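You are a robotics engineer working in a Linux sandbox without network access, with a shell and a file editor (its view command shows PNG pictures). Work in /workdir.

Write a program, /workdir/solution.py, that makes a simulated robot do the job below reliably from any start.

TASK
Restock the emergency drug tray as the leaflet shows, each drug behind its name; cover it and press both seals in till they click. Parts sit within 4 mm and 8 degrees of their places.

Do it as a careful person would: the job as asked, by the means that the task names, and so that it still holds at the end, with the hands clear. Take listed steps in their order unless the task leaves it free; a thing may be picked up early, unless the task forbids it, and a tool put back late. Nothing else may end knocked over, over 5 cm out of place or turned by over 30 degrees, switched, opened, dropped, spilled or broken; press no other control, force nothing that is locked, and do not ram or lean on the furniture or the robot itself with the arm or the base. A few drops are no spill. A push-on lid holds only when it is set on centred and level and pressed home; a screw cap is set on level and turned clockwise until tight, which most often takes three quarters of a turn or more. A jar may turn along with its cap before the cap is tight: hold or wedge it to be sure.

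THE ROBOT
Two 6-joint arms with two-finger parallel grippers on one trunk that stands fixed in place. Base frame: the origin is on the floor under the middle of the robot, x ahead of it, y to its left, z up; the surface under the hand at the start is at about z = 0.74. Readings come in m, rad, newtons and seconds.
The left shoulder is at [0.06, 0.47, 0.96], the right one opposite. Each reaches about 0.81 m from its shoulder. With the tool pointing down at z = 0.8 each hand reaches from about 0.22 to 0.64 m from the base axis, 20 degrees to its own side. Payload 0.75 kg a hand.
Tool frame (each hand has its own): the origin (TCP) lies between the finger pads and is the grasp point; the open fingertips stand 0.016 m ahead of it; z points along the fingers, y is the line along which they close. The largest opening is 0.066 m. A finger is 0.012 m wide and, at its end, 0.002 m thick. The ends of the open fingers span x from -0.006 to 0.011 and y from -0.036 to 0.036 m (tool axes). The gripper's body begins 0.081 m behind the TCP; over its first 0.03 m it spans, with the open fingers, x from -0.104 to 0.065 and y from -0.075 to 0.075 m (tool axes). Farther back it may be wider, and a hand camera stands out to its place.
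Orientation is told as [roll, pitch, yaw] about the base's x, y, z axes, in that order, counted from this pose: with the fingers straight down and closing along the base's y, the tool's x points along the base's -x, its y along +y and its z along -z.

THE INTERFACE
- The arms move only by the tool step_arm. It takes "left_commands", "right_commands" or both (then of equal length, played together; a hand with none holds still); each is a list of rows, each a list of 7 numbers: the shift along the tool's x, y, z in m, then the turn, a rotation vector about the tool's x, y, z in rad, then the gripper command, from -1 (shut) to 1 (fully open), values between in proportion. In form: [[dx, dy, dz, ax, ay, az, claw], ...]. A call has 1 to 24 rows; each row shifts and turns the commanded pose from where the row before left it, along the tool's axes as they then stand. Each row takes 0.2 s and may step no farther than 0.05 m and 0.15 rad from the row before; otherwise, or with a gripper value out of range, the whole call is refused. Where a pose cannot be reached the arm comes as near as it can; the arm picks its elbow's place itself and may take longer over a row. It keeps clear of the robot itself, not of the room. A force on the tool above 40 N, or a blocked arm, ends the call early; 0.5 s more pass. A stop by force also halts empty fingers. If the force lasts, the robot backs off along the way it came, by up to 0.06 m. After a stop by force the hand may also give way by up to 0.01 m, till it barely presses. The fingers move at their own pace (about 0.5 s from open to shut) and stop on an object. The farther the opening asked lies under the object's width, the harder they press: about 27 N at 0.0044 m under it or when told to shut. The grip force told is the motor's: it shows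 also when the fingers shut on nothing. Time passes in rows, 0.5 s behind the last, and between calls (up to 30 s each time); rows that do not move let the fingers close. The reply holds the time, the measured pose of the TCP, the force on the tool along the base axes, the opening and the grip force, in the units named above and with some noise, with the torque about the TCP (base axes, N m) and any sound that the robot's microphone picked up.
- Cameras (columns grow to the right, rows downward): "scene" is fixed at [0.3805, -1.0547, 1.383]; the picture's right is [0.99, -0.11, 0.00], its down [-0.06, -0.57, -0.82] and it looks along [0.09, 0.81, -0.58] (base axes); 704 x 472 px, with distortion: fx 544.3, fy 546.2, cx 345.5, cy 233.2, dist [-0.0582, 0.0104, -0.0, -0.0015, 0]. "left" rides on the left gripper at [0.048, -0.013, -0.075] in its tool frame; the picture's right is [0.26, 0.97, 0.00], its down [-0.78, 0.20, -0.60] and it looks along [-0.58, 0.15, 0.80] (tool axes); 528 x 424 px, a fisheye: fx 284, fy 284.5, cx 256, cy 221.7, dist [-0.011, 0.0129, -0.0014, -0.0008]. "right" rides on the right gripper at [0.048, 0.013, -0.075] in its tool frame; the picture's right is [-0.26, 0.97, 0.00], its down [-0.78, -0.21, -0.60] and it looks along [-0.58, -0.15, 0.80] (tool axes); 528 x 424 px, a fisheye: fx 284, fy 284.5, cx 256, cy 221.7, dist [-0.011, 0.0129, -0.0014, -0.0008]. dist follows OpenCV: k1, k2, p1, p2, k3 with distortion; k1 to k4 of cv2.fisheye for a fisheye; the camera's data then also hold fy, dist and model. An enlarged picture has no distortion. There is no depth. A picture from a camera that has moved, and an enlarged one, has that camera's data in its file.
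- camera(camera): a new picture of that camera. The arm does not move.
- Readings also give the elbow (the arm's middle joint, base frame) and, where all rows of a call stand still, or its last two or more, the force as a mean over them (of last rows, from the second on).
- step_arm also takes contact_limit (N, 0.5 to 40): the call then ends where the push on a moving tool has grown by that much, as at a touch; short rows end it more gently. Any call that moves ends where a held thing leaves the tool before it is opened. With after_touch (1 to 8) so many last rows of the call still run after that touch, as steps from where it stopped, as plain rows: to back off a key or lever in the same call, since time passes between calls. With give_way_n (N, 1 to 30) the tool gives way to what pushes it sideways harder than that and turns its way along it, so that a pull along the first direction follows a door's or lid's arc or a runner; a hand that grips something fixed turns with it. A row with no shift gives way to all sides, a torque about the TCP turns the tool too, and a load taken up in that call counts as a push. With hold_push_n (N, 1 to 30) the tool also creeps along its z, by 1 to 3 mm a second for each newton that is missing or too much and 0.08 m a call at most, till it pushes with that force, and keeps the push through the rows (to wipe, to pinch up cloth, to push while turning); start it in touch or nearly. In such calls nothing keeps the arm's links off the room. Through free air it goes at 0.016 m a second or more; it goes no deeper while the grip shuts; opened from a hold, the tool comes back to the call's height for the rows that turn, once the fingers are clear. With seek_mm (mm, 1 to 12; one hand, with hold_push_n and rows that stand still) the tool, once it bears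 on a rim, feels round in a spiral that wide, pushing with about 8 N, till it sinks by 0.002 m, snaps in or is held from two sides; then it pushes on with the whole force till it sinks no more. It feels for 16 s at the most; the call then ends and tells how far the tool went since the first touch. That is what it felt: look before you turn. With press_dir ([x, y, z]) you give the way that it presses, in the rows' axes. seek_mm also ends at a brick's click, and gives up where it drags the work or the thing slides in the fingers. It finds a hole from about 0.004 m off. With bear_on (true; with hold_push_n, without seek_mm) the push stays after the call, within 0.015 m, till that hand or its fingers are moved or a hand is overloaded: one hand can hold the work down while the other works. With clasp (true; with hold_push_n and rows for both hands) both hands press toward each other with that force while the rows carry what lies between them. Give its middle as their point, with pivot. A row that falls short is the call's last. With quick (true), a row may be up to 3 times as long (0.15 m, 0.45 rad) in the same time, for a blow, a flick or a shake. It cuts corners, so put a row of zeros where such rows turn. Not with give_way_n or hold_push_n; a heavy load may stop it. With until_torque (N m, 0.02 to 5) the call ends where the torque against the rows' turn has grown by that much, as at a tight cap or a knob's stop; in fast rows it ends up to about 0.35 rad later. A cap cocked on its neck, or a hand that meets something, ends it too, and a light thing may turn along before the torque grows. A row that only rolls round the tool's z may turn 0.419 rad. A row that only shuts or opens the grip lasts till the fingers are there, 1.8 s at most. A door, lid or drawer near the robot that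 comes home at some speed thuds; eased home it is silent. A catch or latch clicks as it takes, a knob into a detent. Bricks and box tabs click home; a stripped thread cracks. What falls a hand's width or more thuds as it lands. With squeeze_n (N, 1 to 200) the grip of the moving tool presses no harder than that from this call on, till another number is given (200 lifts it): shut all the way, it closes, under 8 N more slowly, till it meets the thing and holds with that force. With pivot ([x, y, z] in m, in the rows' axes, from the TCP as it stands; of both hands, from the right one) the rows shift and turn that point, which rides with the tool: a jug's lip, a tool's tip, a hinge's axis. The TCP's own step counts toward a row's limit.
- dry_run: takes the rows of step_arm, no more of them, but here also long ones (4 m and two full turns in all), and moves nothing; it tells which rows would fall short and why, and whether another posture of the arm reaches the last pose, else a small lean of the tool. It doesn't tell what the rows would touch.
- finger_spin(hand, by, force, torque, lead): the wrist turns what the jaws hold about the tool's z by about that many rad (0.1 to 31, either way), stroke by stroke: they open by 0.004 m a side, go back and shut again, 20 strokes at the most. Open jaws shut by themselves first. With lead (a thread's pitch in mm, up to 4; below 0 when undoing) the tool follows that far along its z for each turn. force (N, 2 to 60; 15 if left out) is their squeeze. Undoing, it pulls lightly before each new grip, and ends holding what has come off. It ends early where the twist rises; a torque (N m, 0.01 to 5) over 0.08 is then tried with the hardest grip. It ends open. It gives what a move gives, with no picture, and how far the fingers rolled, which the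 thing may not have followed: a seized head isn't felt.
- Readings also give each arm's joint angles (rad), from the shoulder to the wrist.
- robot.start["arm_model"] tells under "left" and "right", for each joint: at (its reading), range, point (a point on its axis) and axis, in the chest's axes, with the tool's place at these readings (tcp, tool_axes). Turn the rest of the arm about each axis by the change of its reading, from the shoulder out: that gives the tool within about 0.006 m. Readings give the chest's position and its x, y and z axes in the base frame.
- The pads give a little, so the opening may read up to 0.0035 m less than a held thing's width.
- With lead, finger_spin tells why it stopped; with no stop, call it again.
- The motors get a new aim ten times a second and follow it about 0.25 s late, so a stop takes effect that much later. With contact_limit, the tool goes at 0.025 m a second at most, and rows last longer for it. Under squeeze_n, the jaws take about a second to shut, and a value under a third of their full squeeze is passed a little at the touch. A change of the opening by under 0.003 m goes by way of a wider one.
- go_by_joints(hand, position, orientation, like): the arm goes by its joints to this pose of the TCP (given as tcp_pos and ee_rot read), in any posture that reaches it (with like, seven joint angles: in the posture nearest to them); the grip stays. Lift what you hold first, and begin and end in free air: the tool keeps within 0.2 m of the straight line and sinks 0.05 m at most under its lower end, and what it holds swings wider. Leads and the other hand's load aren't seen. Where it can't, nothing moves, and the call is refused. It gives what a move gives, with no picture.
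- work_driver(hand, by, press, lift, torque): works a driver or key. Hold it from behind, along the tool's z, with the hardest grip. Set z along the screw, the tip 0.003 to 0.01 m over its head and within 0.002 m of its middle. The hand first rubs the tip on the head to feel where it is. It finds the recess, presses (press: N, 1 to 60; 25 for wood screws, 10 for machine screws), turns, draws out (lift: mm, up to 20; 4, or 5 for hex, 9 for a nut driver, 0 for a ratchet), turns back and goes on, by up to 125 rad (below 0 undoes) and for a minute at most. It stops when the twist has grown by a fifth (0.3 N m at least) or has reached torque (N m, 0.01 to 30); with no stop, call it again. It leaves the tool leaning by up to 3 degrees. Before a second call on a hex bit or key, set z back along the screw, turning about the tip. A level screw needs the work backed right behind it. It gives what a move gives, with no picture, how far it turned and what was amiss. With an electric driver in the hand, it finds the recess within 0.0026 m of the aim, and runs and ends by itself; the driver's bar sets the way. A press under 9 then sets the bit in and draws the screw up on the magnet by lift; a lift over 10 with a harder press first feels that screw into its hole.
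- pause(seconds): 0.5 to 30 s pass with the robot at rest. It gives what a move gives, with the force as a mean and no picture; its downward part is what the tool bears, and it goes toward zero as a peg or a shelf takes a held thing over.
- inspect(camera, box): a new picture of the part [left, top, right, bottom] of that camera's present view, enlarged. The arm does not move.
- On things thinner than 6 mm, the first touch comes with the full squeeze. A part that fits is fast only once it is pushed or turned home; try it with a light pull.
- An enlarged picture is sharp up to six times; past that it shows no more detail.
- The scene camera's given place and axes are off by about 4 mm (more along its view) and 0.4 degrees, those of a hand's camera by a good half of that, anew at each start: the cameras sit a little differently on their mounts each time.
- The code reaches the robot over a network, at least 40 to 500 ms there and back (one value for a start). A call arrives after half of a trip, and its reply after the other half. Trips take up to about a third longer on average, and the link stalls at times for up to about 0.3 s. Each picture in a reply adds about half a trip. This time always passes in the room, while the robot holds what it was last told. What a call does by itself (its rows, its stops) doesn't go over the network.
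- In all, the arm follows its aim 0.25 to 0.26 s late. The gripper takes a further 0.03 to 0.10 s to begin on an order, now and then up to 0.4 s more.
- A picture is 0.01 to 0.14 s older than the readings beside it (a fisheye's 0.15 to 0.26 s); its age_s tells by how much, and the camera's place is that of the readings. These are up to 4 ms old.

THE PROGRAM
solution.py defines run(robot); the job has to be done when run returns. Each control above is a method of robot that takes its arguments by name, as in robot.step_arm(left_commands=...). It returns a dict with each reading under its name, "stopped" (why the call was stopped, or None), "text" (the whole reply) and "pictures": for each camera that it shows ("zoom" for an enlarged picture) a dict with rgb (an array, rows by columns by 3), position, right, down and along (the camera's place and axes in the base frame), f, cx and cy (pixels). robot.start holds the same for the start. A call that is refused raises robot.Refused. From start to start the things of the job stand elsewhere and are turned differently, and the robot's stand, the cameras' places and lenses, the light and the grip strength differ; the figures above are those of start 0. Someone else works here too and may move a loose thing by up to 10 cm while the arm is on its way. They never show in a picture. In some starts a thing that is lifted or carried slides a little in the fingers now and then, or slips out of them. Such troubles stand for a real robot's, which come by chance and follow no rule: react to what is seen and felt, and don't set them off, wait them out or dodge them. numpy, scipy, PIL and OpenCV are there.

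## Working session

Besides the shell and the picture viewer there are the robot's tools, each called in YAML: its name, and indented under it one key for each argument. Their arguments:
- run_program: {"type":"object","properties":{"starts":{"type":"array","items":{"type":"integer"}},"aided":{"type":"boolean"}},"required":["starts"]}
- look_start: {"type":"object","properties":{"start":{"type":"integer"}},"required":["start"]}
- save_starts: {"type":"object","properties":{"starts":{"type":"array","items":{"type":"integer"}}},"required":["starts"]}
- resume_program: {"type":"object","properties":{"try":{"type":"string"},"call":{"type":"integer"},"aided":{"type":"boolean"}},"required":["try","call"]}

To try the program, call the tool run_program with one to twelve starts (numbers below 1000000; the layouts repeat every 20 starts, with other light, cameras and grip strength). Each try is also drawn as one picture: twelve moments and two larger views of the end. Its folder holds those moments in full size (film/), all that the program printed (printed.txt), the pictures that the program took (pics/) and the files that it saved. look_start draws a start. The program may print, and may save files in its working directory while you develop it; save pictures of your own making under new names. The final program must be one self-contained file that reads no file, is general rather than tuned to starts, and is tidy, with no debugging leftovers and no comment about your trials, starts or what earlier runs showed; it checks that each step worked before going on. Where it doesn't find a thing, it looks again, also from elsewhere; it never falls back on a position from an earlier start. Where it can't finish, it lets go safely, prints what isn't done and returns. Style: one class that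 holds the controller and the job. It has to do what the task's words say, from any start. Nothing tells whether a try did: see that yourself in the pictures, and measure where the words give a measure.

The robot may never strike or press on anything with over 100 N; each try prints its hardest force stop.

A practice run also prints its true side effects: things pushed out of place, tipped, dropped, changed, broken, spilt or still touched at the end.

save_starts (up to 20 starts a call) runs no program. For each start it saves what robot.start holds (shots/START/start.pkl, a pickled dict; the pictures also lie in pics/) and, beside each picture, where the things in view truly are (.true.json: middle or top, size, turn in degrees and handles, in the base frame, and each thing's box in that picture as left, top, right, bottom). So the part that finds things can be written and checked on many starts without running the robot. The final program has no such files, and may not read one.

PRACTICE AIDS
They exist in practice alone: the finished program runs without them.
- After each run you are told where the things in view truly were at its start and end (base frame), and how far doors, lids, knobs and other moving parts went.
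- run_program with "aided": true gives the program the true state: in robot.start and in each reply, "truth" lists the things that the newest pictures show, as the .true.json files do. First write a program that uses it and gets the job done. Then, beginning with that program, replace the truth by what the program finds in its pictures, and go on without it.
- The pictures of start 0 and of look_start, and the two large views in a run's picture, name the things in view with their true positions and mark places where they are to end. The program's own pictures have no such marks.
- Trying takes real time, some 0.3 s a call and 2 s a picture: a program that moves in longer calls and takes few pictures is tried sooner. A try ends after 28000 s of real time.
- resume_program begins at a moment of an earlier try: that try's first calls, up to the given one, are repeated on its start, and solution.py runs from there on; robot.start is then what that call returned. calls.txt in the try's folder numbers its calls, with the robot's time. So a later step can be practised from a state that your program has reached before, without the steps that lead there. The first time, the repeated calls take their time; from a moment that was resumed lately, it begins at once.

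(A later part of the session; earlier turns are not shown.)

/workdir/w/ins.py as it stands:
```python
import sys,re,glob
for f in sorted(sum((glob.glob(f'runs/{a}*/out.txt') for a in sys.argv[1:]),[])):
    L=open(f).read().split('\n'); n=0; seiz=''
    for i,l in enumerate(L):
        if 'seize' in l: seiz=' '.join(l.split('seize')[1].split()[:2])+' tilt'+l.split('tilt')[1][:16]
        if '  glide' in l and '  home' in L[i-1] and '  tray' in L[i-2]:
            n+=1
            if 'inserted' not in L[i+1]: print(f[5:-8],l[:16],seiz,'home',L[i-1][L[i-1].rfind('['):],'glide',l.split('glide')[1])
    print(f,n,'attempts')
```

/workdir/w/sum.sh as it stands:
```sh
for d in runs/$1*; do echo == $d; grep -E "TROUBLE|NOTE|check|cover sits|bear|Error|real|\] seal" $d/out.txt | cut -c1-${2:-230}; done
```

run_program:
  starts: [27,28,29,30,31,32,33,34]
  aided: true

```text
start 27: the program ran to its end; ended at 882 s after 503 calls; force stops 0; side effects: none; picture: runs/017_start27/film.png
truly, at the start (base frame, m): emergency drug tray middle [0.464, -0.252, 0.757], turned -88.0 degrees; adrenaline vial middle [0.383, -0.026, 0.772], turned -115.0 degrees; adrenaline vial middle [0.328, 0.028, 0.772], turned -78.0 degrees; adrenaline vial middle [0.438, 0.082, 0.772], turned -91.0 degrees; atropine vial middle [0.383, 0.136, 0.772], turned -104.0 degrees; atropine vial middle [0.438, -0.026, 0.772], turned -67.0 degrees; atropine vial middle [0.328, 0.136, 0.772], turned -80.0 degrees; naloxone vial middle [0.383, 0.082, 0.772], turned -93.0 degrees; naloxone vial middle [0.438, 0.028, 0.772], turned -106.0 degrees; amiodarone vial middle [0.328, -0.026, 0.772], turned -69.0 degrees; amiodarone vial middle [0.438, 0.136, 0.772], turned -82.0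 degrees; lidocaine vial middle [0.328, 0.082, 0.772], turned -95.0 degrees; lidocaine vial middle [0.383, 0.028, 0.772], turned -108.0 degrees; glucose vial middle [0.503, 0.127, 0.782], turned -98.0 degrees; calcium carton middle [0.573, 0.125, 0.779], turned -85.0 degrees; glucose vial middle [0.503, 0.052, 0.782], turned -78.0 degrees
truly, at the end (base frame, m): emergency drug tray middle [0.464, -0.252, 0.757], turned -88.0 degrees; adrenaline vial middle [0.404, -0.149, 0.78], turned -113.0 degrees; adrenaline vial middle [0.405, -0.191, 0.78], turned -55.0 degrees; adrenaline vial middle [0.407, -0.233, 0.78], turned -88.0 degrees; atropine vial middle [0.412, -0.359, 0.78], turned -102.0 degrees; atropine vial middle [0.409, -0.274, 0.78], turned -44.0 degrees; atropine vial middle [0.41, -0.316, 0.78], turned -77.0 degrees; naloxone vial middle [0.458, -0.19, 0.78], turned -120.0 degrees; naloxone vial middle [0.456, -0.148, 0.78], turned -104.0 degrees; amiodarone vial middle [0.459, -0.231, 0.78], turned -67.0 degrees; amiodarone vial middle [0.46, -0.273, 0.78], turned -50.0 degrees; lidocaine vial middle [0.462, -0.314, 0.78], turned -92.0 degrees; lidocaine vial middle [0.463, -0.357, 0.78], turned -95.0 degrees; glucose vial middle [0.521, -0.216, 0.79], turned -85.0 degrees; calcium carton middle [0.523, -0.284, 0.787], turned -88.0 degrees; glucose vial middle [0.517, -0.152, 0.79], turned -75.0 degrees

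start 28: the program ran to its end; ended at 916 s after 520 calls; force stops 0; side effects: none; picture: runs/017_start28/film.png
truly, at the start (base frame, m): emergency drug tray middle [0.451, -0.27, 0.757], turned -92.0 degrees; adrenaline vial middle [0.383, -0.026, 0.772], turned -115.0 degrees; adrenaline vial middle [0.328, 0.028, 0.772], turned -78.0 degrees; adrenaline vial middle [0.438, 0.082, 0.772], turned -91.0 degrees; atropine vial middle [0.383, 0.136, 0.772], turned -104.0 degrees; atropine vial middle [0.438, -0.026, 0.772], turned -67.0 degrees; atropine vial middle [0.328, 0.136, 0.772], turned -80.0 degrees; naloxone vial middle [0.383, 0.082, 0.772], turned -93.0 degrees; naloxone vial middle [0.438, 0.028, 0.772], turned -106.0 degrees; amiodarone vial middle [0.328, -0.026, 0.772], turned -69.0 degrees; amiodarone vial middle [0.438, 0.136, 0.772], turned -82.0 degrees; lidocaine vial middle [0.328, 0.082, 0.772], turned -95.0 degrees; lidocaine vial middle [0.383, 0.028, 0.772], turned -108.0 degrees; glucose vial middle [0.503, 0.127, 0.782], turned -98.0 degrees; calcium carton middle [0.573, 0.125, 0.779], turned -85.0 degrees; glucose vial middle [0.503, 0.052, 0.782], turned -78.0 degrees
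truly, at the end (base frame, m): emergency drug tray middle [0.451, -0.27, 0.757], turned -92.0 degrees; adrenaline vial middle [0.399, -0.162, 0.78], turned -118.0 degrees; adrenaline vial middle [0.397, -0.205, 0.78], turned -61.0 degrees; adrenaline vial middle [0.397, -0.247, 0.78], turned -92.0 degrees; atropine vial middle [0.392, -0.372, 0.78], turned -108.0 degrees; atropine vial middle [0.395, -0.288, 0.78], turned -49.0 degrees; atropine vial middle [0.392, -0.33, 0.78], turned -83.0 degrees; naloxone vial middle [0.449, -0.207, 0.78], turned -96.0 degrees; naloxone vial middle [0.451, -0.164, 0.78], turned -109.0 degrees; amiodarone vial middle [0.448, -0.248, 0.78], turned -62.0 degrees; amiodarone vial middle [0.447, -0.29, 0.78], turned -65.0 degrees; lidocaine vial middle [0.444, -0.332, 0.78], turned -98.0 degrees; lidocaine vial middle [0.443, -0.374, 0.78], turned -111.0 degrees; glucose vial middle [0.509, -0.238, 0.79], turned -91.0 degrees; calcium carton middle [0.508, -0.305, 0.787], turned -92.0 degrees; glucose vial middle [0.512, -0.175, 0.79], turned -81.0 degrees

start 29: the program ran to its end; ended at 886 s after 518 calls; force stops 0; side effects: none; picture: runs/017_start29/film.png
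truly, at the start (base frame, m): emergency drug tray middle [0.453, -0.245, 0.757], turned -92.0 degrees; adrenaline vial middle [0.383, -0.026, 0.772], turned -115.0 degrees; adrenaline vial middle [0.328, 0.028, 0.772], turned -78.0 degrees; adrenaline vial middle [0.438, 0.082, 0.772], turned -91.0 degrees; atropine vial middle [0.383, 0.136, 0.772], turned -104.0 degrees; atropine vial middle [0.438, -0.026, 0.772], turned -67.0 degrees; atropine vial middle [0.328, 0.136, 0.772], turned -80.0 degrees; naloxone vial middle [0.383, 0.082, 0.772], turned -93.0 degrees; naloxone vial middle [0.438, 0.028, 0.772], turned -106.0 degrees; amiodarone vial middle [0.328, -0.026, 0.772], turned -69.0 degrees; amiodarone vial middle [0.438, 0.136, 0.772], turned -82.0 degrees; lidocaine vial middle [0.328, 0.082, 0.772], turned -95.0 degrees; lidocaine vial middle [0.383, 0.028, 0.772], turned -108.0 degrees; glucose vial middle [0.503, 0.127, 0.782], turned -98.0 degrees; calcium carton middle [0.573, 0.125, 0.779], turned -85.0 degrees; glucose vial middle [0.503, 0.052, 0.782], turned -78.0 degrees
truly, at the end (base frame, m): emergency drug tray middle [0.453, -0.245, 0.757], turned -92.0 degrees; adrenaline vial middle [0.4, -0.138, 0.78], turned -119.0 degrees; adrenaline vial middle [0.398, -0.18, 0.78], turned -60.0 degrees; adrenaline vial middle [0.396, -0.222, 0.78], turned -94.0 degrees; atropine vial middle [0.394, -0.348, 0.78], turned -107.0 degrees; atropine vial middle [0.396, -0.263, 0.78], turned -49.0 degrees; atropine vial middle [0.395, -0.307, 0.78], turned -83.0 degrees; naloxone vial middle [0.45, -0.181, 0.78], turned -115.0 degrees; naloxone vial middle [0.451, -0.14, 0.78], turned -109.0 degrees; amiodarone vial middle [0.449, -0.223, 0.78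], turned -61.0 degrees; amiodarone vial middle [0.447, -0.265, 0.78], turned -57.0 degrees; lidocaine vial middle [0.446, -0.307, 0.78], turned -87.0 degrees; lidocaine vial middle [0.445, -0.349, 0.78], turned -101.0 degrees; glucose vial middle [0.51, -0.213, 0.79], turned -90.0 degrees; calcium carton middle [0.509, -0.28, 0.787], turned -92.0 degrees; glucose vial middle [0.513, -0.148, 0.79], turned -80.0 degrees

start 30: the program ran to its end; ended at 1063 s after 573 calls; force stops 0; side effects: crash vial2 is still touched; picture: runs/017_start30/film.png
truly, at the start (base frame, m): emergency drug tray middle [0.487, -0.281, 0.757], turned -88.0 degrees; adrenaline vial middle [0.383, -0.026, 0.772], turned -115.0 degrees; adrenaline vial middle [0.328, 0.028, 0.772], turned -78.0 degrees; adrenaline vial middle [0.438, 0.082, 0.772], turned -91.0 degrees; atropine vial middle [0.383, 0.136, 0.772], turned -104.0 degrees; atropine vial middle [0.438, -0.026, 0.772], turned -67.0 degrees; atropine vial middle [0.328, 0.136, 0.772], turned -80.0 degrees; naloxone vial middle [0.383, 0.082, 0.772], turned -93.0 degrees; naloxone vial middle [0.438, 0.028, 0.772], turned -106.0 degrees; amiodarone vial middle [0.328, -0.026, 0.772], turned -69.0 degrees; amiodarone vial middle [0.438, 0.136, 0.772], turned -82.0 degrees; lidocaine vial middle [0.328, 0.082, 0.772], turned -95.0 degrees; lidocaine vial middle [0.383, 0.028, 0.772], turned -108.0 degrees; glucose vial middle [0.503, 0.127, 0.782], turned -98.0 degrees; calcium carton middle [0.573, 0.125, 0.779], turned -85.0 degrees; glucose vial middle [0.503, 0.052, 0.782], turned -78.0 degrees
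truly, at the end (base frame, m): emergency drug tray middle [0.487, -0.281, 0.757], turned -88.0 degrees; adrenaline vial middle [0.427, -0.178, 0.78], turned -120.0 degrees; adrenaline vial middle [0.429, -0.221, 0.78], turned -46.0 degrees; adrenaline vial middle [0.346, -0.5, 1.002], turned -135.0 degrees; atropine vial middle [0.436, -0.388, 0.78], turned -103.0 degrees; atropine vial middle [0.432, -0.305, 0.78], turned -46.0 degrees; atropine vial middle [0.433, -0.347, 0.78], turned -78.0 degrees; naloxone vial middle [0.482, -0.219, 0.78], turned -121.0 degrees; naloxone vial middle [0.481, -0.176, 0.78], turned -104.0 degrees; amiodarone vial middle [0.483, -0.26, 0.78], turned -78.0 degrees; amiodarone vial middle [0.485, -0.303, 0.78], turned -41.0 degrees; lidocaine vial middle [0.486, -0.345, 0.78], turned -93.0 degrees; lidocaine vial middle [0.487, -0.387, 0.78], turned -86.0 degrees; glucose vial middle [0.544, -0.246, 0.79], turned -86.0 degrees; calcium carton middle [0.546, -0.313, 0.787], turned -88.0 degrees; glucose vial middle [0.541, -0.181, 0.79], turned -73.0 degrees

start 31: the program ran to its end; ended at 839 s after 507 calls; force stops 0; side effects: none; picture: runs/017_start31/film.png
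truly, at the start (base frame, m): emergency drug tray middle [0.502, -0.246, 0.757], turned -89.0 degrees; adrenaline vial middle [0.383, -0.026, 0.772], turned -115.0 degrees; adrenaline vial middle [0.328, 0.028, 0.772], turned -78.0 degrees; adrenaline vial middle [0.438, 0.082, 0.772], turned -91.0 degrees; atropine vial middle [0.383, 0.136, 0.772], turned -104.0 degrees; atropine vial middle [0.438, -0.026, 0.772], turned -67.0 degrees; atropine vial middle [0.328, 0.136, 0.772], turned -80.0 degrees; naloxone vial middle [0.383, 0.082, 0.772], turned -93.0 degrees; naloxone vial middle [0.438, 0.028, 0.772], turned -106.0 degrees; amiodarone vial middle [0.328, -0.026, 0.772], turned -69.0 degrees; amiodarone vial middle [0.438, 0.136, 0.772], turned -82.0 degrees; lidocaine vial middle [0.328, 0.082, 0.772], turned -95.0 degrees; lidocaine vial middle [0.383, 0.028, 0.772], turned -108.0 degrees; glucose vial middle [0.503, 0.127, 0.782], turned -98.0 degrees; calcium carton middle [0.573, 0.125, 0.779], turned -85.0 degrees; glucose vial middle [0.503, 0.052, 0.782], turned -78.0 degrees
truly, at the end (base frame, m): emergency drug tray middle [0.502, -0.246, 0.757], turned -89.0 degrees; adrenaline vial middle [0.445, -0.142, 0.78], turned -115.0 degrees; adrenaline vial middle [0.445, -0.184, 0.78], turned -57.0 degrees; adrenaline vial middle [0.446, -0.227, 0.78], turned -90.0 degrees; atropine vial middle [0.447, -0.351, 0.78], turned -104.0 degrees; atropine vial middle [0.446, -0.268, 0.78], turned -46.0 degrees; atropine vial middle [0.447, -0.309, 0.78], turned -79.0 degrees; naloxone vial middle [0.497, -0.183, 0.78], turned -122.0 degrees; naloxone vial middle [0.497, -0.141, 0.78], turned -105.0 degrees; amiodarone vial middle [0.498, -0.225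, 0.78], turned -58.0 degrees; amiodarone vial middle [0.498, -0.267, 0.78], turned -91.0 degrees; lidocaine vial middle [0.498, -0.309, 0.78], turned -94.0 degrees; lidocaine vial middle [0.499, -0.351, 0.78], turned -97.0 degrees; glucose vial middle [0.558, -0.211, 0.79], turned -87.0 degrees; calcium carton middle [0.56, -0.279, 0.787], turned -90.0 degrees; glucose vial middle [0.558, -0.147, 0.79], turned -77.0 degrees

start 32: the program ran to its end; ended at 840 s after 489 calls; force stops 0; side effects: none; picture: runs/017_start32/film.png
truly, at the start (base frame, m): emergency drug tray middle [0.472, -0.243, 0.757], turned -90.0 degrees; adrenaline vial middle [0.385, -0.035, 0.772], turned -114.0 degrees; adrenaline vial middle [0.33, 0.018, 0.772], turned -77.0 degrees; adrenaline vial middle [0.439, 0.074, 0.772], turned -90.0 degrees; atropine vial middle [0.383, 0.127, 0.772], turned -103.0 degrees; atropine vial middle [0.44, -0.034, 0.772], turned -66.0 degrees; atropine vial middle [0.328, 0.126, 0.772], turned -79.0 degrees; naloxone vial middle [0.384, 0.073, 0.772], turned -92.0 degrees; naloxone vial middle [0.44, 0.02, 0.772], turned -105.0 degrees; amiodarone vial middle [0.33, -0.036, 0.772], turned -68.0 degrees; amiodarone vial middle [0.438, 0.128, 0.772], turned -81.0 degrees; lidocaine vial middle [0.329, 0.072, 0.772], turned -94.0 degrees; lidocaine vial middle [0.385, 0.019, 0.772], turned -107.0 degrees; glucose vial middle [0.503, 0.119, 0.782], turned -97.0 degrees; calcium carton middle [0.573, 0.118, 0.779], turned -84.0 degrees; glucose vial middle [0.504, 0.044, 0.782], turned -77.0 degrees
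truly, at the end (base frame, m): emergency drug tray middle [0.472, -0.243, 0.757], turned -90.0 degrees; adrenaline vial middle [0.416, -0.139, 0.78], turned -114.0 degrees; adrenaline vial middle [0.416, -0.181, 0.78], turned -57.0 degrees; adrenaline vial middle [0.417, -0.223, 0.78], turned -90.0 degrees; atropine vial middle [0.416, -0.348, 0.78], turned -104.0 degrees; atropine vial middle [0.416, -0.265, 0.78], turned -36.0 degrees; atropine vial middle [0.417, -0.307, 0.78], turned -77.0 degrees; naloxone vial middle [0.468, -0.18, 0.78], turned -93.0 degrees; naloxone vial middle [0.467, -0.138, 0.78], turned -105.0 degrees; amiodarone vial middle [0.469, -0.223, 0.78], turned -60.0 degrees; amiodarone vial middle [0.468, -0.264, 0.78], turned -100.0 degrees; lidocaine vial middle [0.469, -0.306, 0.78], turned -94.0 degrees; lidocaine vial middle [0.469, -0.348, 0.78], turned -97.0 degrees; glucose vial middle [0.53, -0.209, 0.79], turned -87.0 degrees; calcium carton middle [0.53, -0.277, 0.787], turned -90.0 degrees; glucose vial middle [0.529, -0.145, 0.79], turned -78.0 degrees

start 33: the program ran to its end; ended at 867 s after 476 calls; force stops 0; side effects: none; picture: runs/017_start33/film.png
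truly, at the start (base frame, m): emergency drug tray middle [0.463, -0.279, 0.757], turned -87.0 degrees; adrenaline vial middle [0.383, -0.026, 0.772], turned -115.0 degrees; adrenaline vial middle [0.328, 0.028, 0.772], turned -78.0 degrees; adrenaline vial middle [0.438, 0.082, 0.772], turned -91.0 degrees; atropine vial middle [0.383, 0.136, 0.772], turned -104.0 degrees; atropine vial middle [0.438, -0.026, 0.772], turned -67.0 degrees; atropine vial middle [0.328, 0.136, 0.772], turned -80.0 degrees; naloxone vial middle [0.383, 0.082, 0.772], turned -93.0 degrees; naloxone vial middle [0.438, 0.028, 0.772], turned -106.0 degrees; amiodarone vial middle [0.328, -0.026, 0.772], turned -69.0 degrees; amiodarone vial middle [0.438, 0.136, 0.772], turned -82.0 degrees; lidocaine vial middle [0.328, 0.082, 0.772], turned -95.0 degrees; lidocaine vial middle [0.383, 0.028, 0.772], turned -108.0 degrees; glucose vial middle [0.503, 0.127, 0.782], turned -98.0 degrees; calcium carton middle [0.573, 0.125, 0.779], turned -85.0 degrees; glucose vial middle [0.503, 0.052, 0.782], turned -78.0 degrees
truly, at the end (base frame, m): emergency drug tray middle [0.463, -0.279, 0.757], turned -87.0 degrees; adrenaline vial middle [0.402, -0.177, 0.78], turned -112.0 degrees; adrenaline vial middle [0.404, -0.22, 0.78], turned -55.0 degrees; adrenaline vial middle [0.406, -0.262, 0.78], turned -88.0 degrees; atropine vial middle [0.413, -0.386, 0.78], turned -101.0 degrees; atropine vial middle [0.408, -0.302, 0.78], turned -45.0 degrees; atropine vial middle [0.412, -0.345, 0.78], turned -78.0 degrees; naloxone vial middle [0.456, -0.217, 0.78], turned -120.0 degrees; naloxone vial middle [0.453, -0.174, 0.78], turned -104.0 degrees; amiodarone vial middle [0.458, -0.258,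 0.78], turned -57.0 degrees; amiodarone vial middle [0.46, -0.299, 0.78], turned -78.0 degrees; lidocaine vial middle [0.463, -0.341, 0.78], turned -92.0 degrees; lidocaine vial middle [0.465, -0.383, 0.78], turned -95.0 degrees; glucose vial middle [0.517, -0.242, 0.79], turned -86.0 degrees; calcium carton middle [0.523, -0.309, 0.787], turned -87.0 degrees; glucose vial middle [0.516, -0.178, 0.79], turned -75.0 degrees

start 34: the program ran to its end; ended at 857 s after 451 calls; force stops 0; side effects: crash vial2 is still touched; picture: runs/017_start34/film.png
truly, at the start (base frame, m): emergency drug tray middle [0.503, -0.275, 0.757], turned -90.0 degrees; adrenaline vial middle [0.383, -0.026, 0.772], turned -115.0 degrees; adrenaline vial middle [0.328, 0.028, 0.772], turned -78.0 degrees; adrenaline vial middle [0.438, 0.082, 0.772], turned -91.0 degrees; atropine vial middle [0.383, 0.136, 0.772], turned -104.0 degrees; atropine vial middle [0.438, -0.026, 0.772], turned -67.0 degrees; atropine vial middle [0.328, 0.136, 0.772], turned -80.0 degrees; naloxone vial middle [0.383, 0.082, 0.772], turned -93.0 degrees; naloxone vial middle [0.438, 0.028, 0.772], turned -106.0 degrees; amiodarone vial middle [0.328, -0.026, 0.772], turned -69.0 degrees; amiodarone vial middle [0.438, 0.136, 0.772], turned -82.0 degrees; lidocaine vial middle [0.328, 0.082, 0.772], turned -95.0 degrees; lidocaine vial middle [0.383, 0.028, 0.772], turned -108.0 degrees; glucose vial middle [0.503, 0.127, 0.782], turned -98.0 degrees; calcium carton middle [0.573, 0.125, 0.779], turned -85.0 degrees; glucose vial middle [0.503, 0.052, 0.782], turned -78.0 degrees
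truly, at the end (base frame, m): emergency drug tray middle [0.503, -0.275, 0.757], turned -90.0 degrees; adrenaline vial middle [0.447, -0.17, 0.78], turned -116.0 degrees; adrenaline vial middle [0.447, -0.213, 0.78], turned -38.0 degrees; adrenaline vial middle [0.355, -0.494, 1.004], turned -136.0 degrees; atropine vial middle [0.448, -0.38, 0.78], turned -105.0 degrees; atropine vial middle [0.447, -0.296, 0.78], turned -47.0 degrees; atropine vial middle [0.447, -0.339, 0.78], turned -75.0 degrees; naloxone vial middle [0.499, -0.212, 0.78], turned -93.0 degrees; naloxone vial middle [0.499, -0.17, 0.78], turned -107.0 degrees; amiodarone vial middle [0.499, -0.254, 0.78], turned -68.0 degrees; amiodarone vial middle [0.499, -0.297, 0.78], turned -66.0 degrees; lidocaine vial middle [0.5, -0.338, 0.78], turned -96.0 degrees; lidocaine vial middle [0.5, -0.38, 0.78], turned -98.0 degrees; glucose vial middle [0.561, -0.242, 0.79], turned -89.0 degrees; calcium carton middle [0.56, -0.31, 0.787], turned -91.0 degrees; glucose vial middle [0.561, -0.178, 0.79], turned -51.0 degrees
```

```bash
cd /workdir; sh w/sum.sh 017 200; python3 w/ins.py 017
```

```text
== runs/017_start27
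[ 22 t49 v11] survey gluc[510, 61, 745] gluc[509, 136, 745] magn[580, 61, 746] nalo[389, 90, 745] nalo[446, 34, 739] amio[444, 145, 746] amio[336, -20, 744] lido[335, 89, 743] lido[391, 35, 743] adre[
[414 t746 v69] check gl0.72/2.5 gl0.54/2.3 ca1.00/0.9 ma0.80/1.2 na0.88/4.2 na0.88/2.2 am0.84/1.1 am1.00/1.3 li0.79/2.3 li0.86/2.1 ad0.00/0.0! ad0.00/0.0! ad0.59/1.4 at0.82/1.8 at0.92/2.0 at0.80/2.4
[414 t746 v69] TROUBLE not every drug sits in its pocket | run work fill_tray
[417 t749 v70] check gl0.71/2.1 gl0.72/2.6 ca1.00/0.9 ma0.81/1.2 na0.82/4.0 na0.86/3.6 am0.90/1.0 am1.00/1.2 li0.83/2.4 li0.84/1.8 ad0.00/0.0! ad0.00/0.0! ad0.68/1.4 at0.77/1.3 at0.90/2.1 at0.78/2.3
[443 t790 v82] survey seal[514, -13, 767] seal[583, -12, 767]
[443 t790 v82] TROUBLE no adrenaline is to be seen | run work fill_tray stock fetch
[446 t793 v83] check gl0.73/2.3 gl0.49/1.9 ca1.00/0.8 ma0.80/0.9 na0.90/4.3 na0.84/2.8 am0.94/1.0 am0.98/1.2 li0.83/2.3 li0.87/1.7 ad0.00/0.0! ad0.00/0.0! ad0.65/1.0 at0.93/2.4 at0.92/2.4 at0.78/2.4
[472 t834 v95] survey seal[514, -13, 767] seal[583, -12, 767]
[472 t834 v95] TROUBLE no adrenaline is to be seen | run work fill_tray stock fetch
[475 t838 v96] check gl0.73/2.5 gl0.62/2.1 ca1.00/0.8 ma0.77/1.0 na0.82/4.1 na0.78/0.9 am0.92/1.1 am1.00/1.1 li0.74/2.3 li0.86/2.0 ad0.00/0.0! ad0.00/0.0! ad0.57/0.5 at0.85/1.9 at0.94/2.2 at0.81/2.3
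[501 t879 v108] survey seal[514, -13, 767] seal[583, -12, 767]
[501 t879 v108] TROUBLE no adrenaline is to be seen | run work fill_tray stock fetch
[503 t882 v108] real 1502 cpu 105
== runs/017_start28
[ 22 t47 v11] survey gluc[504, 47, 745] gluc[506, 122, 744] magn[574, 45, 746] nalo[386, 77, 741] nalo[440, 21, 739] amio[329, -30, 744] amio[440, 132, 748] lido[331, 77, 739] lido[385, 23, 743] adre[
[431 t782 v69] check gl0.71/2.8 gl0.62/1.3 ca0.97/1.2 ma0.75/0.9 na0.77/3.1 na0.86/2.0 am0.96/1.5 am1.00/1.5 li0.75/2.7 li0.84/2.0 ad0.00/0.0! ad0.00/0.0! ad0.80/0.9 at0.76/1.7 at0.80/2.3 at0.78/3.4
[431 t782 v69] TROUBLE not every drug sits in its pocket | run work fill_tray
[434 t784 v70] check gl0.83/2.6 gl0.64/2.2 ca0.96/1.2 ma0.75/0.7 na0.72/2.7 na0.84/2.1 am0.96/1.6 am1.00/1.5 li0.73/2.7 li0.77/2.3 ad0.00/0.0! ad0.00/0.0! ad0.70/0.9 at0.70/2.0 at0.82/2.6 at0.79/3.5
[460 t826 v82] survey seal[573, -28, 767] seal[504, -27, 767]
[460 t826 v82] TROUBLE no adrenaline is to be seen | run work fill_tray stock fetch
[463 t828 v83] check gl0.76/2.2 gl0.57/2.0 ca1.00/1.2 ma0.78/0.7 na0.73/3.1 na0.84/2.0 am0.90/2.6 am0.98/2.7 li0.74/2.6 li0.83/1.8 ad0.00/0.0! ad0.00/0.0! ad1.00/1.0 at0.72/1.7 at0.82/2.0 at0.80/3.6
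[489 t870 v95] survey seal[573, -28, 767] seal[503, -27, 767]
[489 t870 v95] TROUBLE no adrenaline is to be seen | run work fill_tray stock fetch
[492 t873 v96] check gl0.74/2.8 gl0.62/1.3 ca0.97/1.2 ma0.77/0.8 na0.90/4.1 na0.86/1.8 am0.96/1.9 am1.00/1.9 li0.74/2.5 li0.83/2.0 ad0.00/0.0! ad0.00/0.0! ad0.78/0.9 at0.66/1.8 at0.80/2.0 at0.77/3.9
[518 t914 v108] survey seal[573, -28, 767] seal[504, -27, 767]
[518 t914 v108] TROUBLE no adrenaline is to be seen | run work fill_tray stock fetch
[520 t916 v108] real 1540 cpu 107
== runs/017_start29
[ 22 t47 v11] survey gluc[503, 48, 745] gluc[503, 123, 745] magn[573, 46, 746] nalo[384, 79, 742] nalo[439, 22, 739] amio[439, 133, 747] amio[327, -29, 744] lido[328, 80, 742] lido[383, 25, 743] adre[
[429 t756 v69] check gl0.64/4.2 gl0.58/1.8 ca1.00/1.3 ma0.80/0.9 na0.74/3.1 na0.90/1.9 am0.96/1.4 am1.00/1.3 li0.76/2.4 li0.82/1.7 ad0.00/0.0! ad0.00/0.0! ad0.68/0.4 at0.88/2.2 at0.90/2.4 at0.73/3.1
[429 t756 v69] TROUBLE not every drug sits in its pocket | run work fill_tray
[432 t758 v70] check gl0.66/4.1 gl0.64/2.2 ca1.00/1.4 ma0.81/0.9 na0.74/3.8 na0.86/1.9 am1.00/1.4 am1.00/1.3 li0.77/2.3 li0.82/1.7 ad0.00/0.0! ad0.00/0.0! ad0.59/0.5 at0.95/2.1 at0.88/2.7 at0.73/3.2
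[458 t798 v82] survey seal[573, -26, 767] seal[504, -25, 767]
[458 t798 v82] TROUBLE no adrenaline is to be seen | run work fill_tray stock fetch
[461 t800 v83] check gl0.62/4.2 gl0.60/1.6 ca0.99/1.2 ma0.77/1.3 na0.88/4.4 na0.84/2.0 am1.00/1.4 am1.00/1.3 li0.76/2.2 li0.91/2.2 ad0.00/0.0! ad0.00/0.0! ad0.87/1.3 at0.75/1.8 at0.90/2.5 at0.78/3.0
[487 t840 v95] survey seal[573, -26, 767] seal[503, -25, 767]
[487 t840 v95] TROUBLE no adrenaline is to be seen | run work fill_tray stock fetch
[490 t843 v96] check gl0.64/4.1 gl0.60/1.1 ca0.99/1.3 ma0.81/1.0 na0.72/3.0 na0.84/1.9 am0.98/1.4 am1.00/1.3 li0.80/2.0 li0.90/1.8 ad0.00/0.0! ad0.00/0.0! ad0.87/1.2 at0.80/1.8 at0.92/2.8 at0.79/2.8
[516 t883 v108] survey seal[573, -26, 767] seal[504, -25, 767]
[516 t883 v108] TROUBLE no adrenaline is to be seen | run work fill_tray stock fetch
[518 t886 v108] real 1545 cpu 110
== runs/017_start30
[ 22 t49 v11] survey gluc[507, 56, 745] gluc[507, 131, 745] magn[577, 55, 746] nalo[389, 84, 741] nalo[443, 29, 739] amio[332, -24, 744] amio[442, 140, 747] lido[333, 83, 740] lido[388, 30, 744] adre[
[163 t315 v35] TROUBLE the calcium does not go into its place | run work fill_tray stock insert
[173 t331 v37] check gl0.64/2.2 gl0.72/2.5 ca0.00/0.0! ma0.00/0.0! na0.00/0.0! na0.00/0.0! am0.00/0.0! am0.00/0.0! li0.00/0.0! li0.00/0.0! ad0.00/0.0! ad0.00/0.0! ad1.00/1.3 at0.00/0.0! at0.00/0.0! at
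[176 t336 v38] survey calc[308, -86, 744] magn[579, 54, 744] nalo[387, 85, 744] nalo[443, 30, 743] amio[443, 139, 745] amio[333, -24, 744] lido[333, 84, 740] lido[388, 30, 744] adre[333, 30, 743] adre
[490 t916 v85] check gl0.71/1.9 gl0.68/1.1 ca1.00/0.9 ma0.80/0.8 na0.82/3.3 na0.72/1.4 am0.96/0.3 am0.98/1.3 li0.94/2.3 li0.83/1.3 ad0.00/0.0! ad0.00/0.0! ad1.00/1.3 at0.74/1.7 at0.90/1.2 at0.85/3.0
[490 t916 v85] TROUBLE not every drug sits in its pocket | run work fill_tray
[493 t919 v86] check gl0.64/2.4 gl0.63/1.2 ca1.00/0.9 ma0.78/0.8 na0.80/3.6 na0.88/3.7 am0.96/0.4 am0.98/1.0 li0.94/1.9 li0.76/1.0 ad0.00/0.0! ad0.00/0.0! ad1.00/1.3 at0.76/1.8 at0.92/1.3 at0.85/2.9
[519 t964 v98] survey adre[444, 85, 745] seal[578, -19, 767] seal[509, -20, 767]
[524 t976 v99] TROUBLE something is in the right hand's way | run work fill_tray stock fetch pick reach_down home_in
[528 t982 v100] check gl0.67/1.9 gl0.51/2.4 ca1.00/0.9 ma0.80/0.9 na0.80/1.8 na0.84/1.4 am0.96/0.3 am1.00/1.0 li0.94/2.0 li0.83/1.3 ad0.00/0.0! ad0.00/0.0! ad1.00/1.4 at0.74/1.7 at0.86/0.9 at0.85/2.8
[554 t1026 v112] survey adre[444, 85, 745] seal[579, -19, 767] seal[510, -20, 767]
[570 t1058 v115] TROUBLE something is in the right hand's way | run work fill_tray stock insert home_in
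[573 t1063 v115] real 1811 cpu 117
== runs/017_start31
[ 26 t55 v13] survey gluc[495, 125, 745] gluc[497, 50, 745] magn[567, 61, 744] nalo[376, 80, 744] nalo[435, 27, 742] amio[431, 134, 745] amio[322, -28, 743] lido[321, 80, 742] lido[379, 26, 741] adre[
[418 t714 v71] check gl0.68/3.7 gl0.51/2.0 ca0.97/1.0 ma0.77/1.7 na0.90/3.8 na0.88/2.0 am0.98/1.2 am1.00/1.2 li0.79/2.1 li0.91/1.8 ad0.00/0.0! ad0.00/0.0! ad0.67/0.9 at0.90/3.1 at0.94/2.3 at0.80/2.1
[418 t714 v71] TROUBLE not every drug sits in its pocket | run work fill_tray
[421 t716 v72] check gl0.71/3.7 gl0.49/2.1 ca0.99/0.9 ma0.78/1.4 na0.82/3.7 na0.84/2.3 am0.98/1.2 am1.00/1.3 li0.78/1.8 li0.91/1.8 ad0.00/0.0! ad0.00/0.0! ad0.68/0.9 at0.68/1.4 at0.94/1.8 at0.79/2.8
[447 t754 v84] survey seal[494, -27, 767] seal[563, -27, 767]
[447 t754 v84] TROUBLE no adrenaline is to be seen | run work fill_tray stock fetch
[450 t757 v85] check gl0.63/3.6 gl0.72/2.4 ca0.99/0.9 ma0.72/2.1 na0.78/3.0 na0.88/2.1 am0.94/1.3 am1.00/1.2 li0.96/2.2 li0.90/1.8 ad0.00/0.0! ad0.00/0.0! ad0.65/1.4 at0.69/0.4 at0.88/1.9 at0.86/2.9
[476 t795 v97] survey seal[563, -27, 767] seal[494, -27, 767]
[476 t795 v97] TROUBLE no adrenaline is to be seen | run work fill_tray stock fetch
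[479 t798 v98] check gl0.71/3.9 gl0.60/1.3 ca0.97/1.1 ma0.80/1.5 na0.79/3.2 na0.88/2.1 am0.92/1.1 am1.00/1.2 li0.78/2.2 li0.87/1.8 ad0.00/0.0! ad0.00/0.0! ad0.65/1.6 at0.64/0.9 at0.92/1.9 at0.84/2.6
[505 t837 v110] survey seal[563, -26, 767] seal[494, -27, 767]
[505 t837 v110] TROUBLE no adrenaline is to be seen | run work fill_tray stock fetch
[507 t839 v110] real 1435 cpu 108
== runs/017_start32
[ 22 t46 v11] survey gluc[509, 41, 745] gluc[509, 116, 745] magn[579, 40, 746] nalo[389, 68, 745] nalo[444, 17, 745] amio[333, -40, 745] amio[444, 125, 747] lido[334, 67, 739] lido[389, 14, 744] adre[
[400 t708 v67] check gl0.79/3.2 gl0.65/2.4 ca1.00/0.8 ma0.78/0.7 na0.83/2.4 na0.96/1.4 am0.98/0.7 am1.00/0.9 li0.92/2.1 li0.77/1.8 ad0.00/0.0! ad0.00/0.0! ad0.57/1.0 at0.79/1.0 at0.88/2.6 at0.82/3.8
[400 t708 v67] TROUBLE not every drug sits in its pocket | run work fill_tray
[403 t711 v68] check gl0.75/3.2 gl0.67/2.7 ca1.00/1.0 ma0.80/0.9 na0.83/2.5 na0.96/1.2 am1.00/0.8 am1.00/0.8 li0.86/2.0 li0.85/2.8 ad0.00/0.0! ad0.00/0.0! ad0.86/0.9 at0.76/1.0 at0.88/2.9 at0.78/3.7
[429 t752 v80] survey seal[581, -38, 767] seal[511, -39, 767]
[429 t752 v80] TROUBLE no adrenaline is to be seen | run work fill_tray stock fetch
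[432 t754 v81] check gl0.73/3.2 gl0.64/2.2 ca1.00/0.9 ma0.77/1.0 na0.86/3.8 na0.90/1.8 am1.00/0.9 am1.00/0.8 li0.92/2.4 li0.79/2.0 ad0.00/0.0! ad0.00/0.0! ad0.59/1.0 at0.66/1.5 at0.88/2.8 at0.72/3.7
[458 t794 v93] survey seal[580, -38, 767] seal[512, -39, 767]
[458 t794 v93] TROUBLE no adrenaline is to be seen | run work fill_tray stock fetch
[461 t797 v94] check gl0.71/3.2 gl0.50/2.5 ca1.00/1.0 ma0.78/0.9 na0.86/3.6 na0.92/1.0 am1.00/0.9 am0.98/0.8 li0.90/2.5 li0.88/3.6 ad0.00/0.0! ad0.00/0.0! ad0.56/1.1 at0.73/1.9 at0.90/3.1 at0.82/3.6
[487 t838 v106] survey seal[581, -38, 767] seal[512, -39, 767]
[487 t838 v106] TROUBLE no adrenaline is to be seen | run work fill_tray stock fetch
[489 t840 v106] real 1488 cpu 106
== runs/017_start33
[ 22 t48 v11] survey gluc[504, 48, 745] gluc[504, 123, 745] magn[574, 46, 746] nalo[385, 78, 742] nalo[440, 22, 739] amio[439, 133, 747] amio[328, -30, 744] lido[329, 79, 743] lido[384, 23, 743] adre[
[387 t726 v67] check gl0.69/3.2 gl0.71/2.3 ca1.00/1.0 ma0.78/1.4 na0.84/3.6 na0.86/1.7 am0.86/0.8 am0.92/1.2 li0.79/2.4 li0.83/1.9 ad0.00/0.0! ad0.00/0.0! ad0.77/1.4 at0.69/1.1 at0.92/2.2 at0.72/3.5
[387 t726 v67] TROUBLE not every drug sits in its pocket | run work fill_tray
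[390 t730 v68] check gl0.59/3.5 gl0.49/2.1 ca1.00/0.9 ma0.80/1.5 na0.88/3.9 na0.86/1.9 am0.68/0.9 am1.00/1.2 li0.79/2.4 li0.83/1.8 ad0.00/0.0! ad0.00/0.0! ad0.85/1.3 at0.55/1.0 at0.96/2.6 at0.76/3.6
[416 t772 v80] survey seal[574, -28, 767] seal[505, -27, 767]
[416 t772 v80] TROUBLE no adrenaline is to be seen | run work fill_tray stock fetch
[419 t776 v81] check gl0.70/3.3 gl0.65/2.1 ca1.00/0.9 ma0.78/1.8 na0.90/3.7 na0.84/1.5 am0.76/0.9 am0.88/1.2 li0.80/2.4 li0.86/2.2 ad0.00/0.0! ad0.00/0.0! ad0.71/0.9 at0.73/1.3 at0.96/2.6 at0.74/3.5
[445 t818 v93] survey seal[574, -27, 767] seal[505, -27, 767]
[445 t818 v93] TROUBLE no adrenaline is to be seen | run work fill_tray stock fetch
[448 t821 v94] check gl0.67/3.3 gl0.59/1.1 ca1.00/1.0 ma0.80/1.3 na0.94/3.9 na0.88/1.9 am0.76/0.8 am1.00/1.2 li0.80/2.5 li0.87/2.3 ad0.00/0.0! ad0.00/0.0! ad0.60/1.0 at0.68/1.3 at0.94/2.9 at0.74/3.5
[474 t864 v106] survey seal[574, -28, 767] seal[505, -27, 767]
[474 t864 v106] TROUBLE no adrenaline is to be seen | run work fill_tray stock fetch
[476 t867 v106] real 1429 cpu 105
== runs/017_start34
[ 22 t48 v11] survey gluc[507, 129, 745] gluc[507, 53, 745] magn[577, 53, 746] nalo[389, 82, 741] nalo[444, 27, 739] amio[442, 138, 748] amio[332, -26, 745] lido[333, 82, 740] lido[388, 28, 744] adre[
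[ 31 t71 v12] TROUBLE the glucose slipped out of the fingers | run work fill_tray stock insert travel rise go play
[ 34 t74 v13] check gl0.00/0.0! gl0.00/0.0! ca0.00/0.0! ma0.00/0.0! na0.00/0.0! na0.00/0.0! am0.00/0.0! am0.00/0.0! li0.00/0.0! li0.00/0.0! ad0.00/0.0! ad0.00/0.0! ad1.00/1.5 at0.00/0.0! at0.00/0.0! a
[ 39 t86 v15] survey gluc[507, 129, 745] gluc[507, 53, 745] magn[577, 52, 746] nalo[389, 82, 741] nalo[443, 27, 739] amio[442, 138, 747] amio[332, -25, 745] lido[333, 82, 740] lido[388, 28, 744] adre[
[154 t315 v32] TROUBLE the magnesium is no longer where it was | run work fill_tray stock fetch pick
[157 t319 v33] check gl0.70/3.2 gl0.72/2.2 ca1.00/0.7 ma0.00/0.0! na0.00/0.0! na0.00/0.0! am0.00/0.0! am0.00/0.0! li0.00/0.0! li0.00/0.0! ad0.00/0.0! ad0.00/0.0! ad1.00/1.2 at0.00/0.0! at0.00/0.0! at0
[160 t325 v34] survey magn[324, -90, 743] nalo[387, 83, 745] nalo[443, 28, 744] amio[443, 137, 745] amio[331, -25, 744] lido[332, 82, 740] lido[387, 29, 744] adre[332, 29, 744] adre[443, 83, 744] adre
[404 t776 v74] check gl0.68/3.2 gl0.72/2.4 ca1.00/1.0 ma0.77/1.1 na0.88/3.9 na0.84/1.8 am0.92/0.7 am1.00/0.9 li0.92/1.8 li0.85/2.2 ad0.00/0.0! ad0.00/0.0! ad1.00/1.2 at0.71/1.4 at0.90/2.4 at0.78/3.1
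[404 t776 v74] TROUBLE not every drug sits in its pocket | run work fill_tray
[407 t779 v75] check gl0.66/3.5 gl0.58/2.0 ca0.97/1.0 ma0.78/0.9 na0.90/4.1 na0.84/1.7 am0.96/0.8 am1.00/0.9 li0.92/1.5 li0.84/2.4 ad0.00/0.0! ad0.00/0.0! ad1.00/1.2 at0.67/1.4 at0.90/2.8 at0.73/3.5
[433 t823 v87] survey adre[443, 83, 745] seal[508, -21, 767] seal[577, -21, 767]
[447 t849 v90] NOTE None ["right hand out of reach, approached as far as the arm can: row 3 (row 3: the arm can't take that pose from this posture; short by 0.004 m and 0.035 rad)"]
[448 t851 v90] TROUBLE something is in the right hand's way | run work fill_tray stock insert home_in
[451 t857 v90] real 1443 cpu 109
runs/017_start27/out.txt 16 attempts
runs/017_start28/out.txt 16 attempts
runs/017_start29/out.txt 16 attempts
017_start30 [118 t242 v25]   right calcium tilt 0.23 head -0.34 home [ 0.6 -0.8 -0.9] glide  [ 1.4 -1.   6.7] F [-2.1, 0.3, 12.6]
017_start30 [127 t258 v27]   right calcium tilt 0.23 head -0.34 home [ 0.6 -0.5  0. ] glide  [ 2.1 -0.2  6.2] F [-2.4, 1.2, 10.7]
017_start30 [136 t271 v29]   right calcium tilt 0.23 head -0.34 home [0.5 0.5 1.5] glide  [2.3 1.3 7.1] F [-1.1, 0.8, 7.3]
017_start30 [145 t287 v31]   right calcium tilt 0.23 head -0.34 home [ 0.6  0.1 -0.9] glide  [0.7 0.4 6.8] F [-5.3, -1.3, 12.9]
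017_start30 [153 t299 v33]   right calcium tilt 0.23 head -0.34 home [-0.7 -0.1 -1.4] glide  [1.4 0.1 6.6] F [-6.4, -2.4, 10.3]
017_start30 [163 t315 v35]   right calcium tilt 0.23 head -0.34 home [ 0.1 -0.2  0.5] glide  [3.7 0.1 6.9] F [0.2, 0.0, 10.0]
017_start30 [234 t446 v47]   right magnesium tilt 0.23 head -0.19 home [-0.3  0.7 -0.9] glide  [0.5 0.9 6.1] F [-3.1, -0.1, 12.4]
runs/017_start30/out.txt 22 attempts
017_start31 [159 t287 v32]   right magnesium tilt 0.23 head -0.17 home [ 0.3 -0.7  0.8] glide  [ 0.6 -0.1  5.6] F [-1.9, -1.1, 10.0]
runs/017_start31/out.txt 17 attempts
runs/017_start32/out.txt 16 attempts
runs/017_start33/out.txt 16 attempts
runs/017_start34/out.txt 15 attempts
```

```bash
cd /workdir; ls; ls src w runs | head -150; wc -l src/* w/dev.py; cat mk.sh
```

```text
__pycache__
mk.sh
pics
runs
shots
solution.py
src
start0
w
runs:
002_start0
003_start0
004_start0
005_start0
005_start1
005_start2
006_start0
007_start0
008_start0
009_start0
010_start0
010_start1
011_start0
012_start0
012_start1
013_start1
014_start0
015_start3
015_start4
015_start5
015_start6
016_start0
016_start1
016_start7
017_start27
017_start28
017_start29
017_start30
017_start31
017_start32
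017_start33
017_start34

src:
10_geom.py
20_vision.py
30_parts.py
40_ctl.py

w:
a.png
a7.py
a8.py
a9.py
an1.py
an2.py
an3.py
an4.py
an5.py
an6.py
b.png
b2.py
base.py
bias.py
c.png
ctl_v2.py
dev.py
exp.py
exp2.py
exp3.py
exp4.py
full.py
gl.py
ins.py
kin.py
lagfit.py
lg.py
lib.py
m1.py
m2.py
m3.py
m4.py
m5.py
m6.py
m7.py
m8.py
m9.py
mont.py
old_ctl.py
plan.py
rect.py
res.py
scenes0.png
scenes12.png
scenes16.png
scenes4.png
scenes8.png
sd.py
sum.sh
t1.py
t2.py
t3.py
tmp.py
vis.py
  105 src/10_geom.py
  306 src/20_vision.py
  184 src/30_parts.py
  800 src/40_ctl.py
  110 w/dev.py
 1505 total
cat src/[1-9]*.py w/dev.py w/${1:-exp}.py > solution.py && python3 -m py_compile solution.py
```

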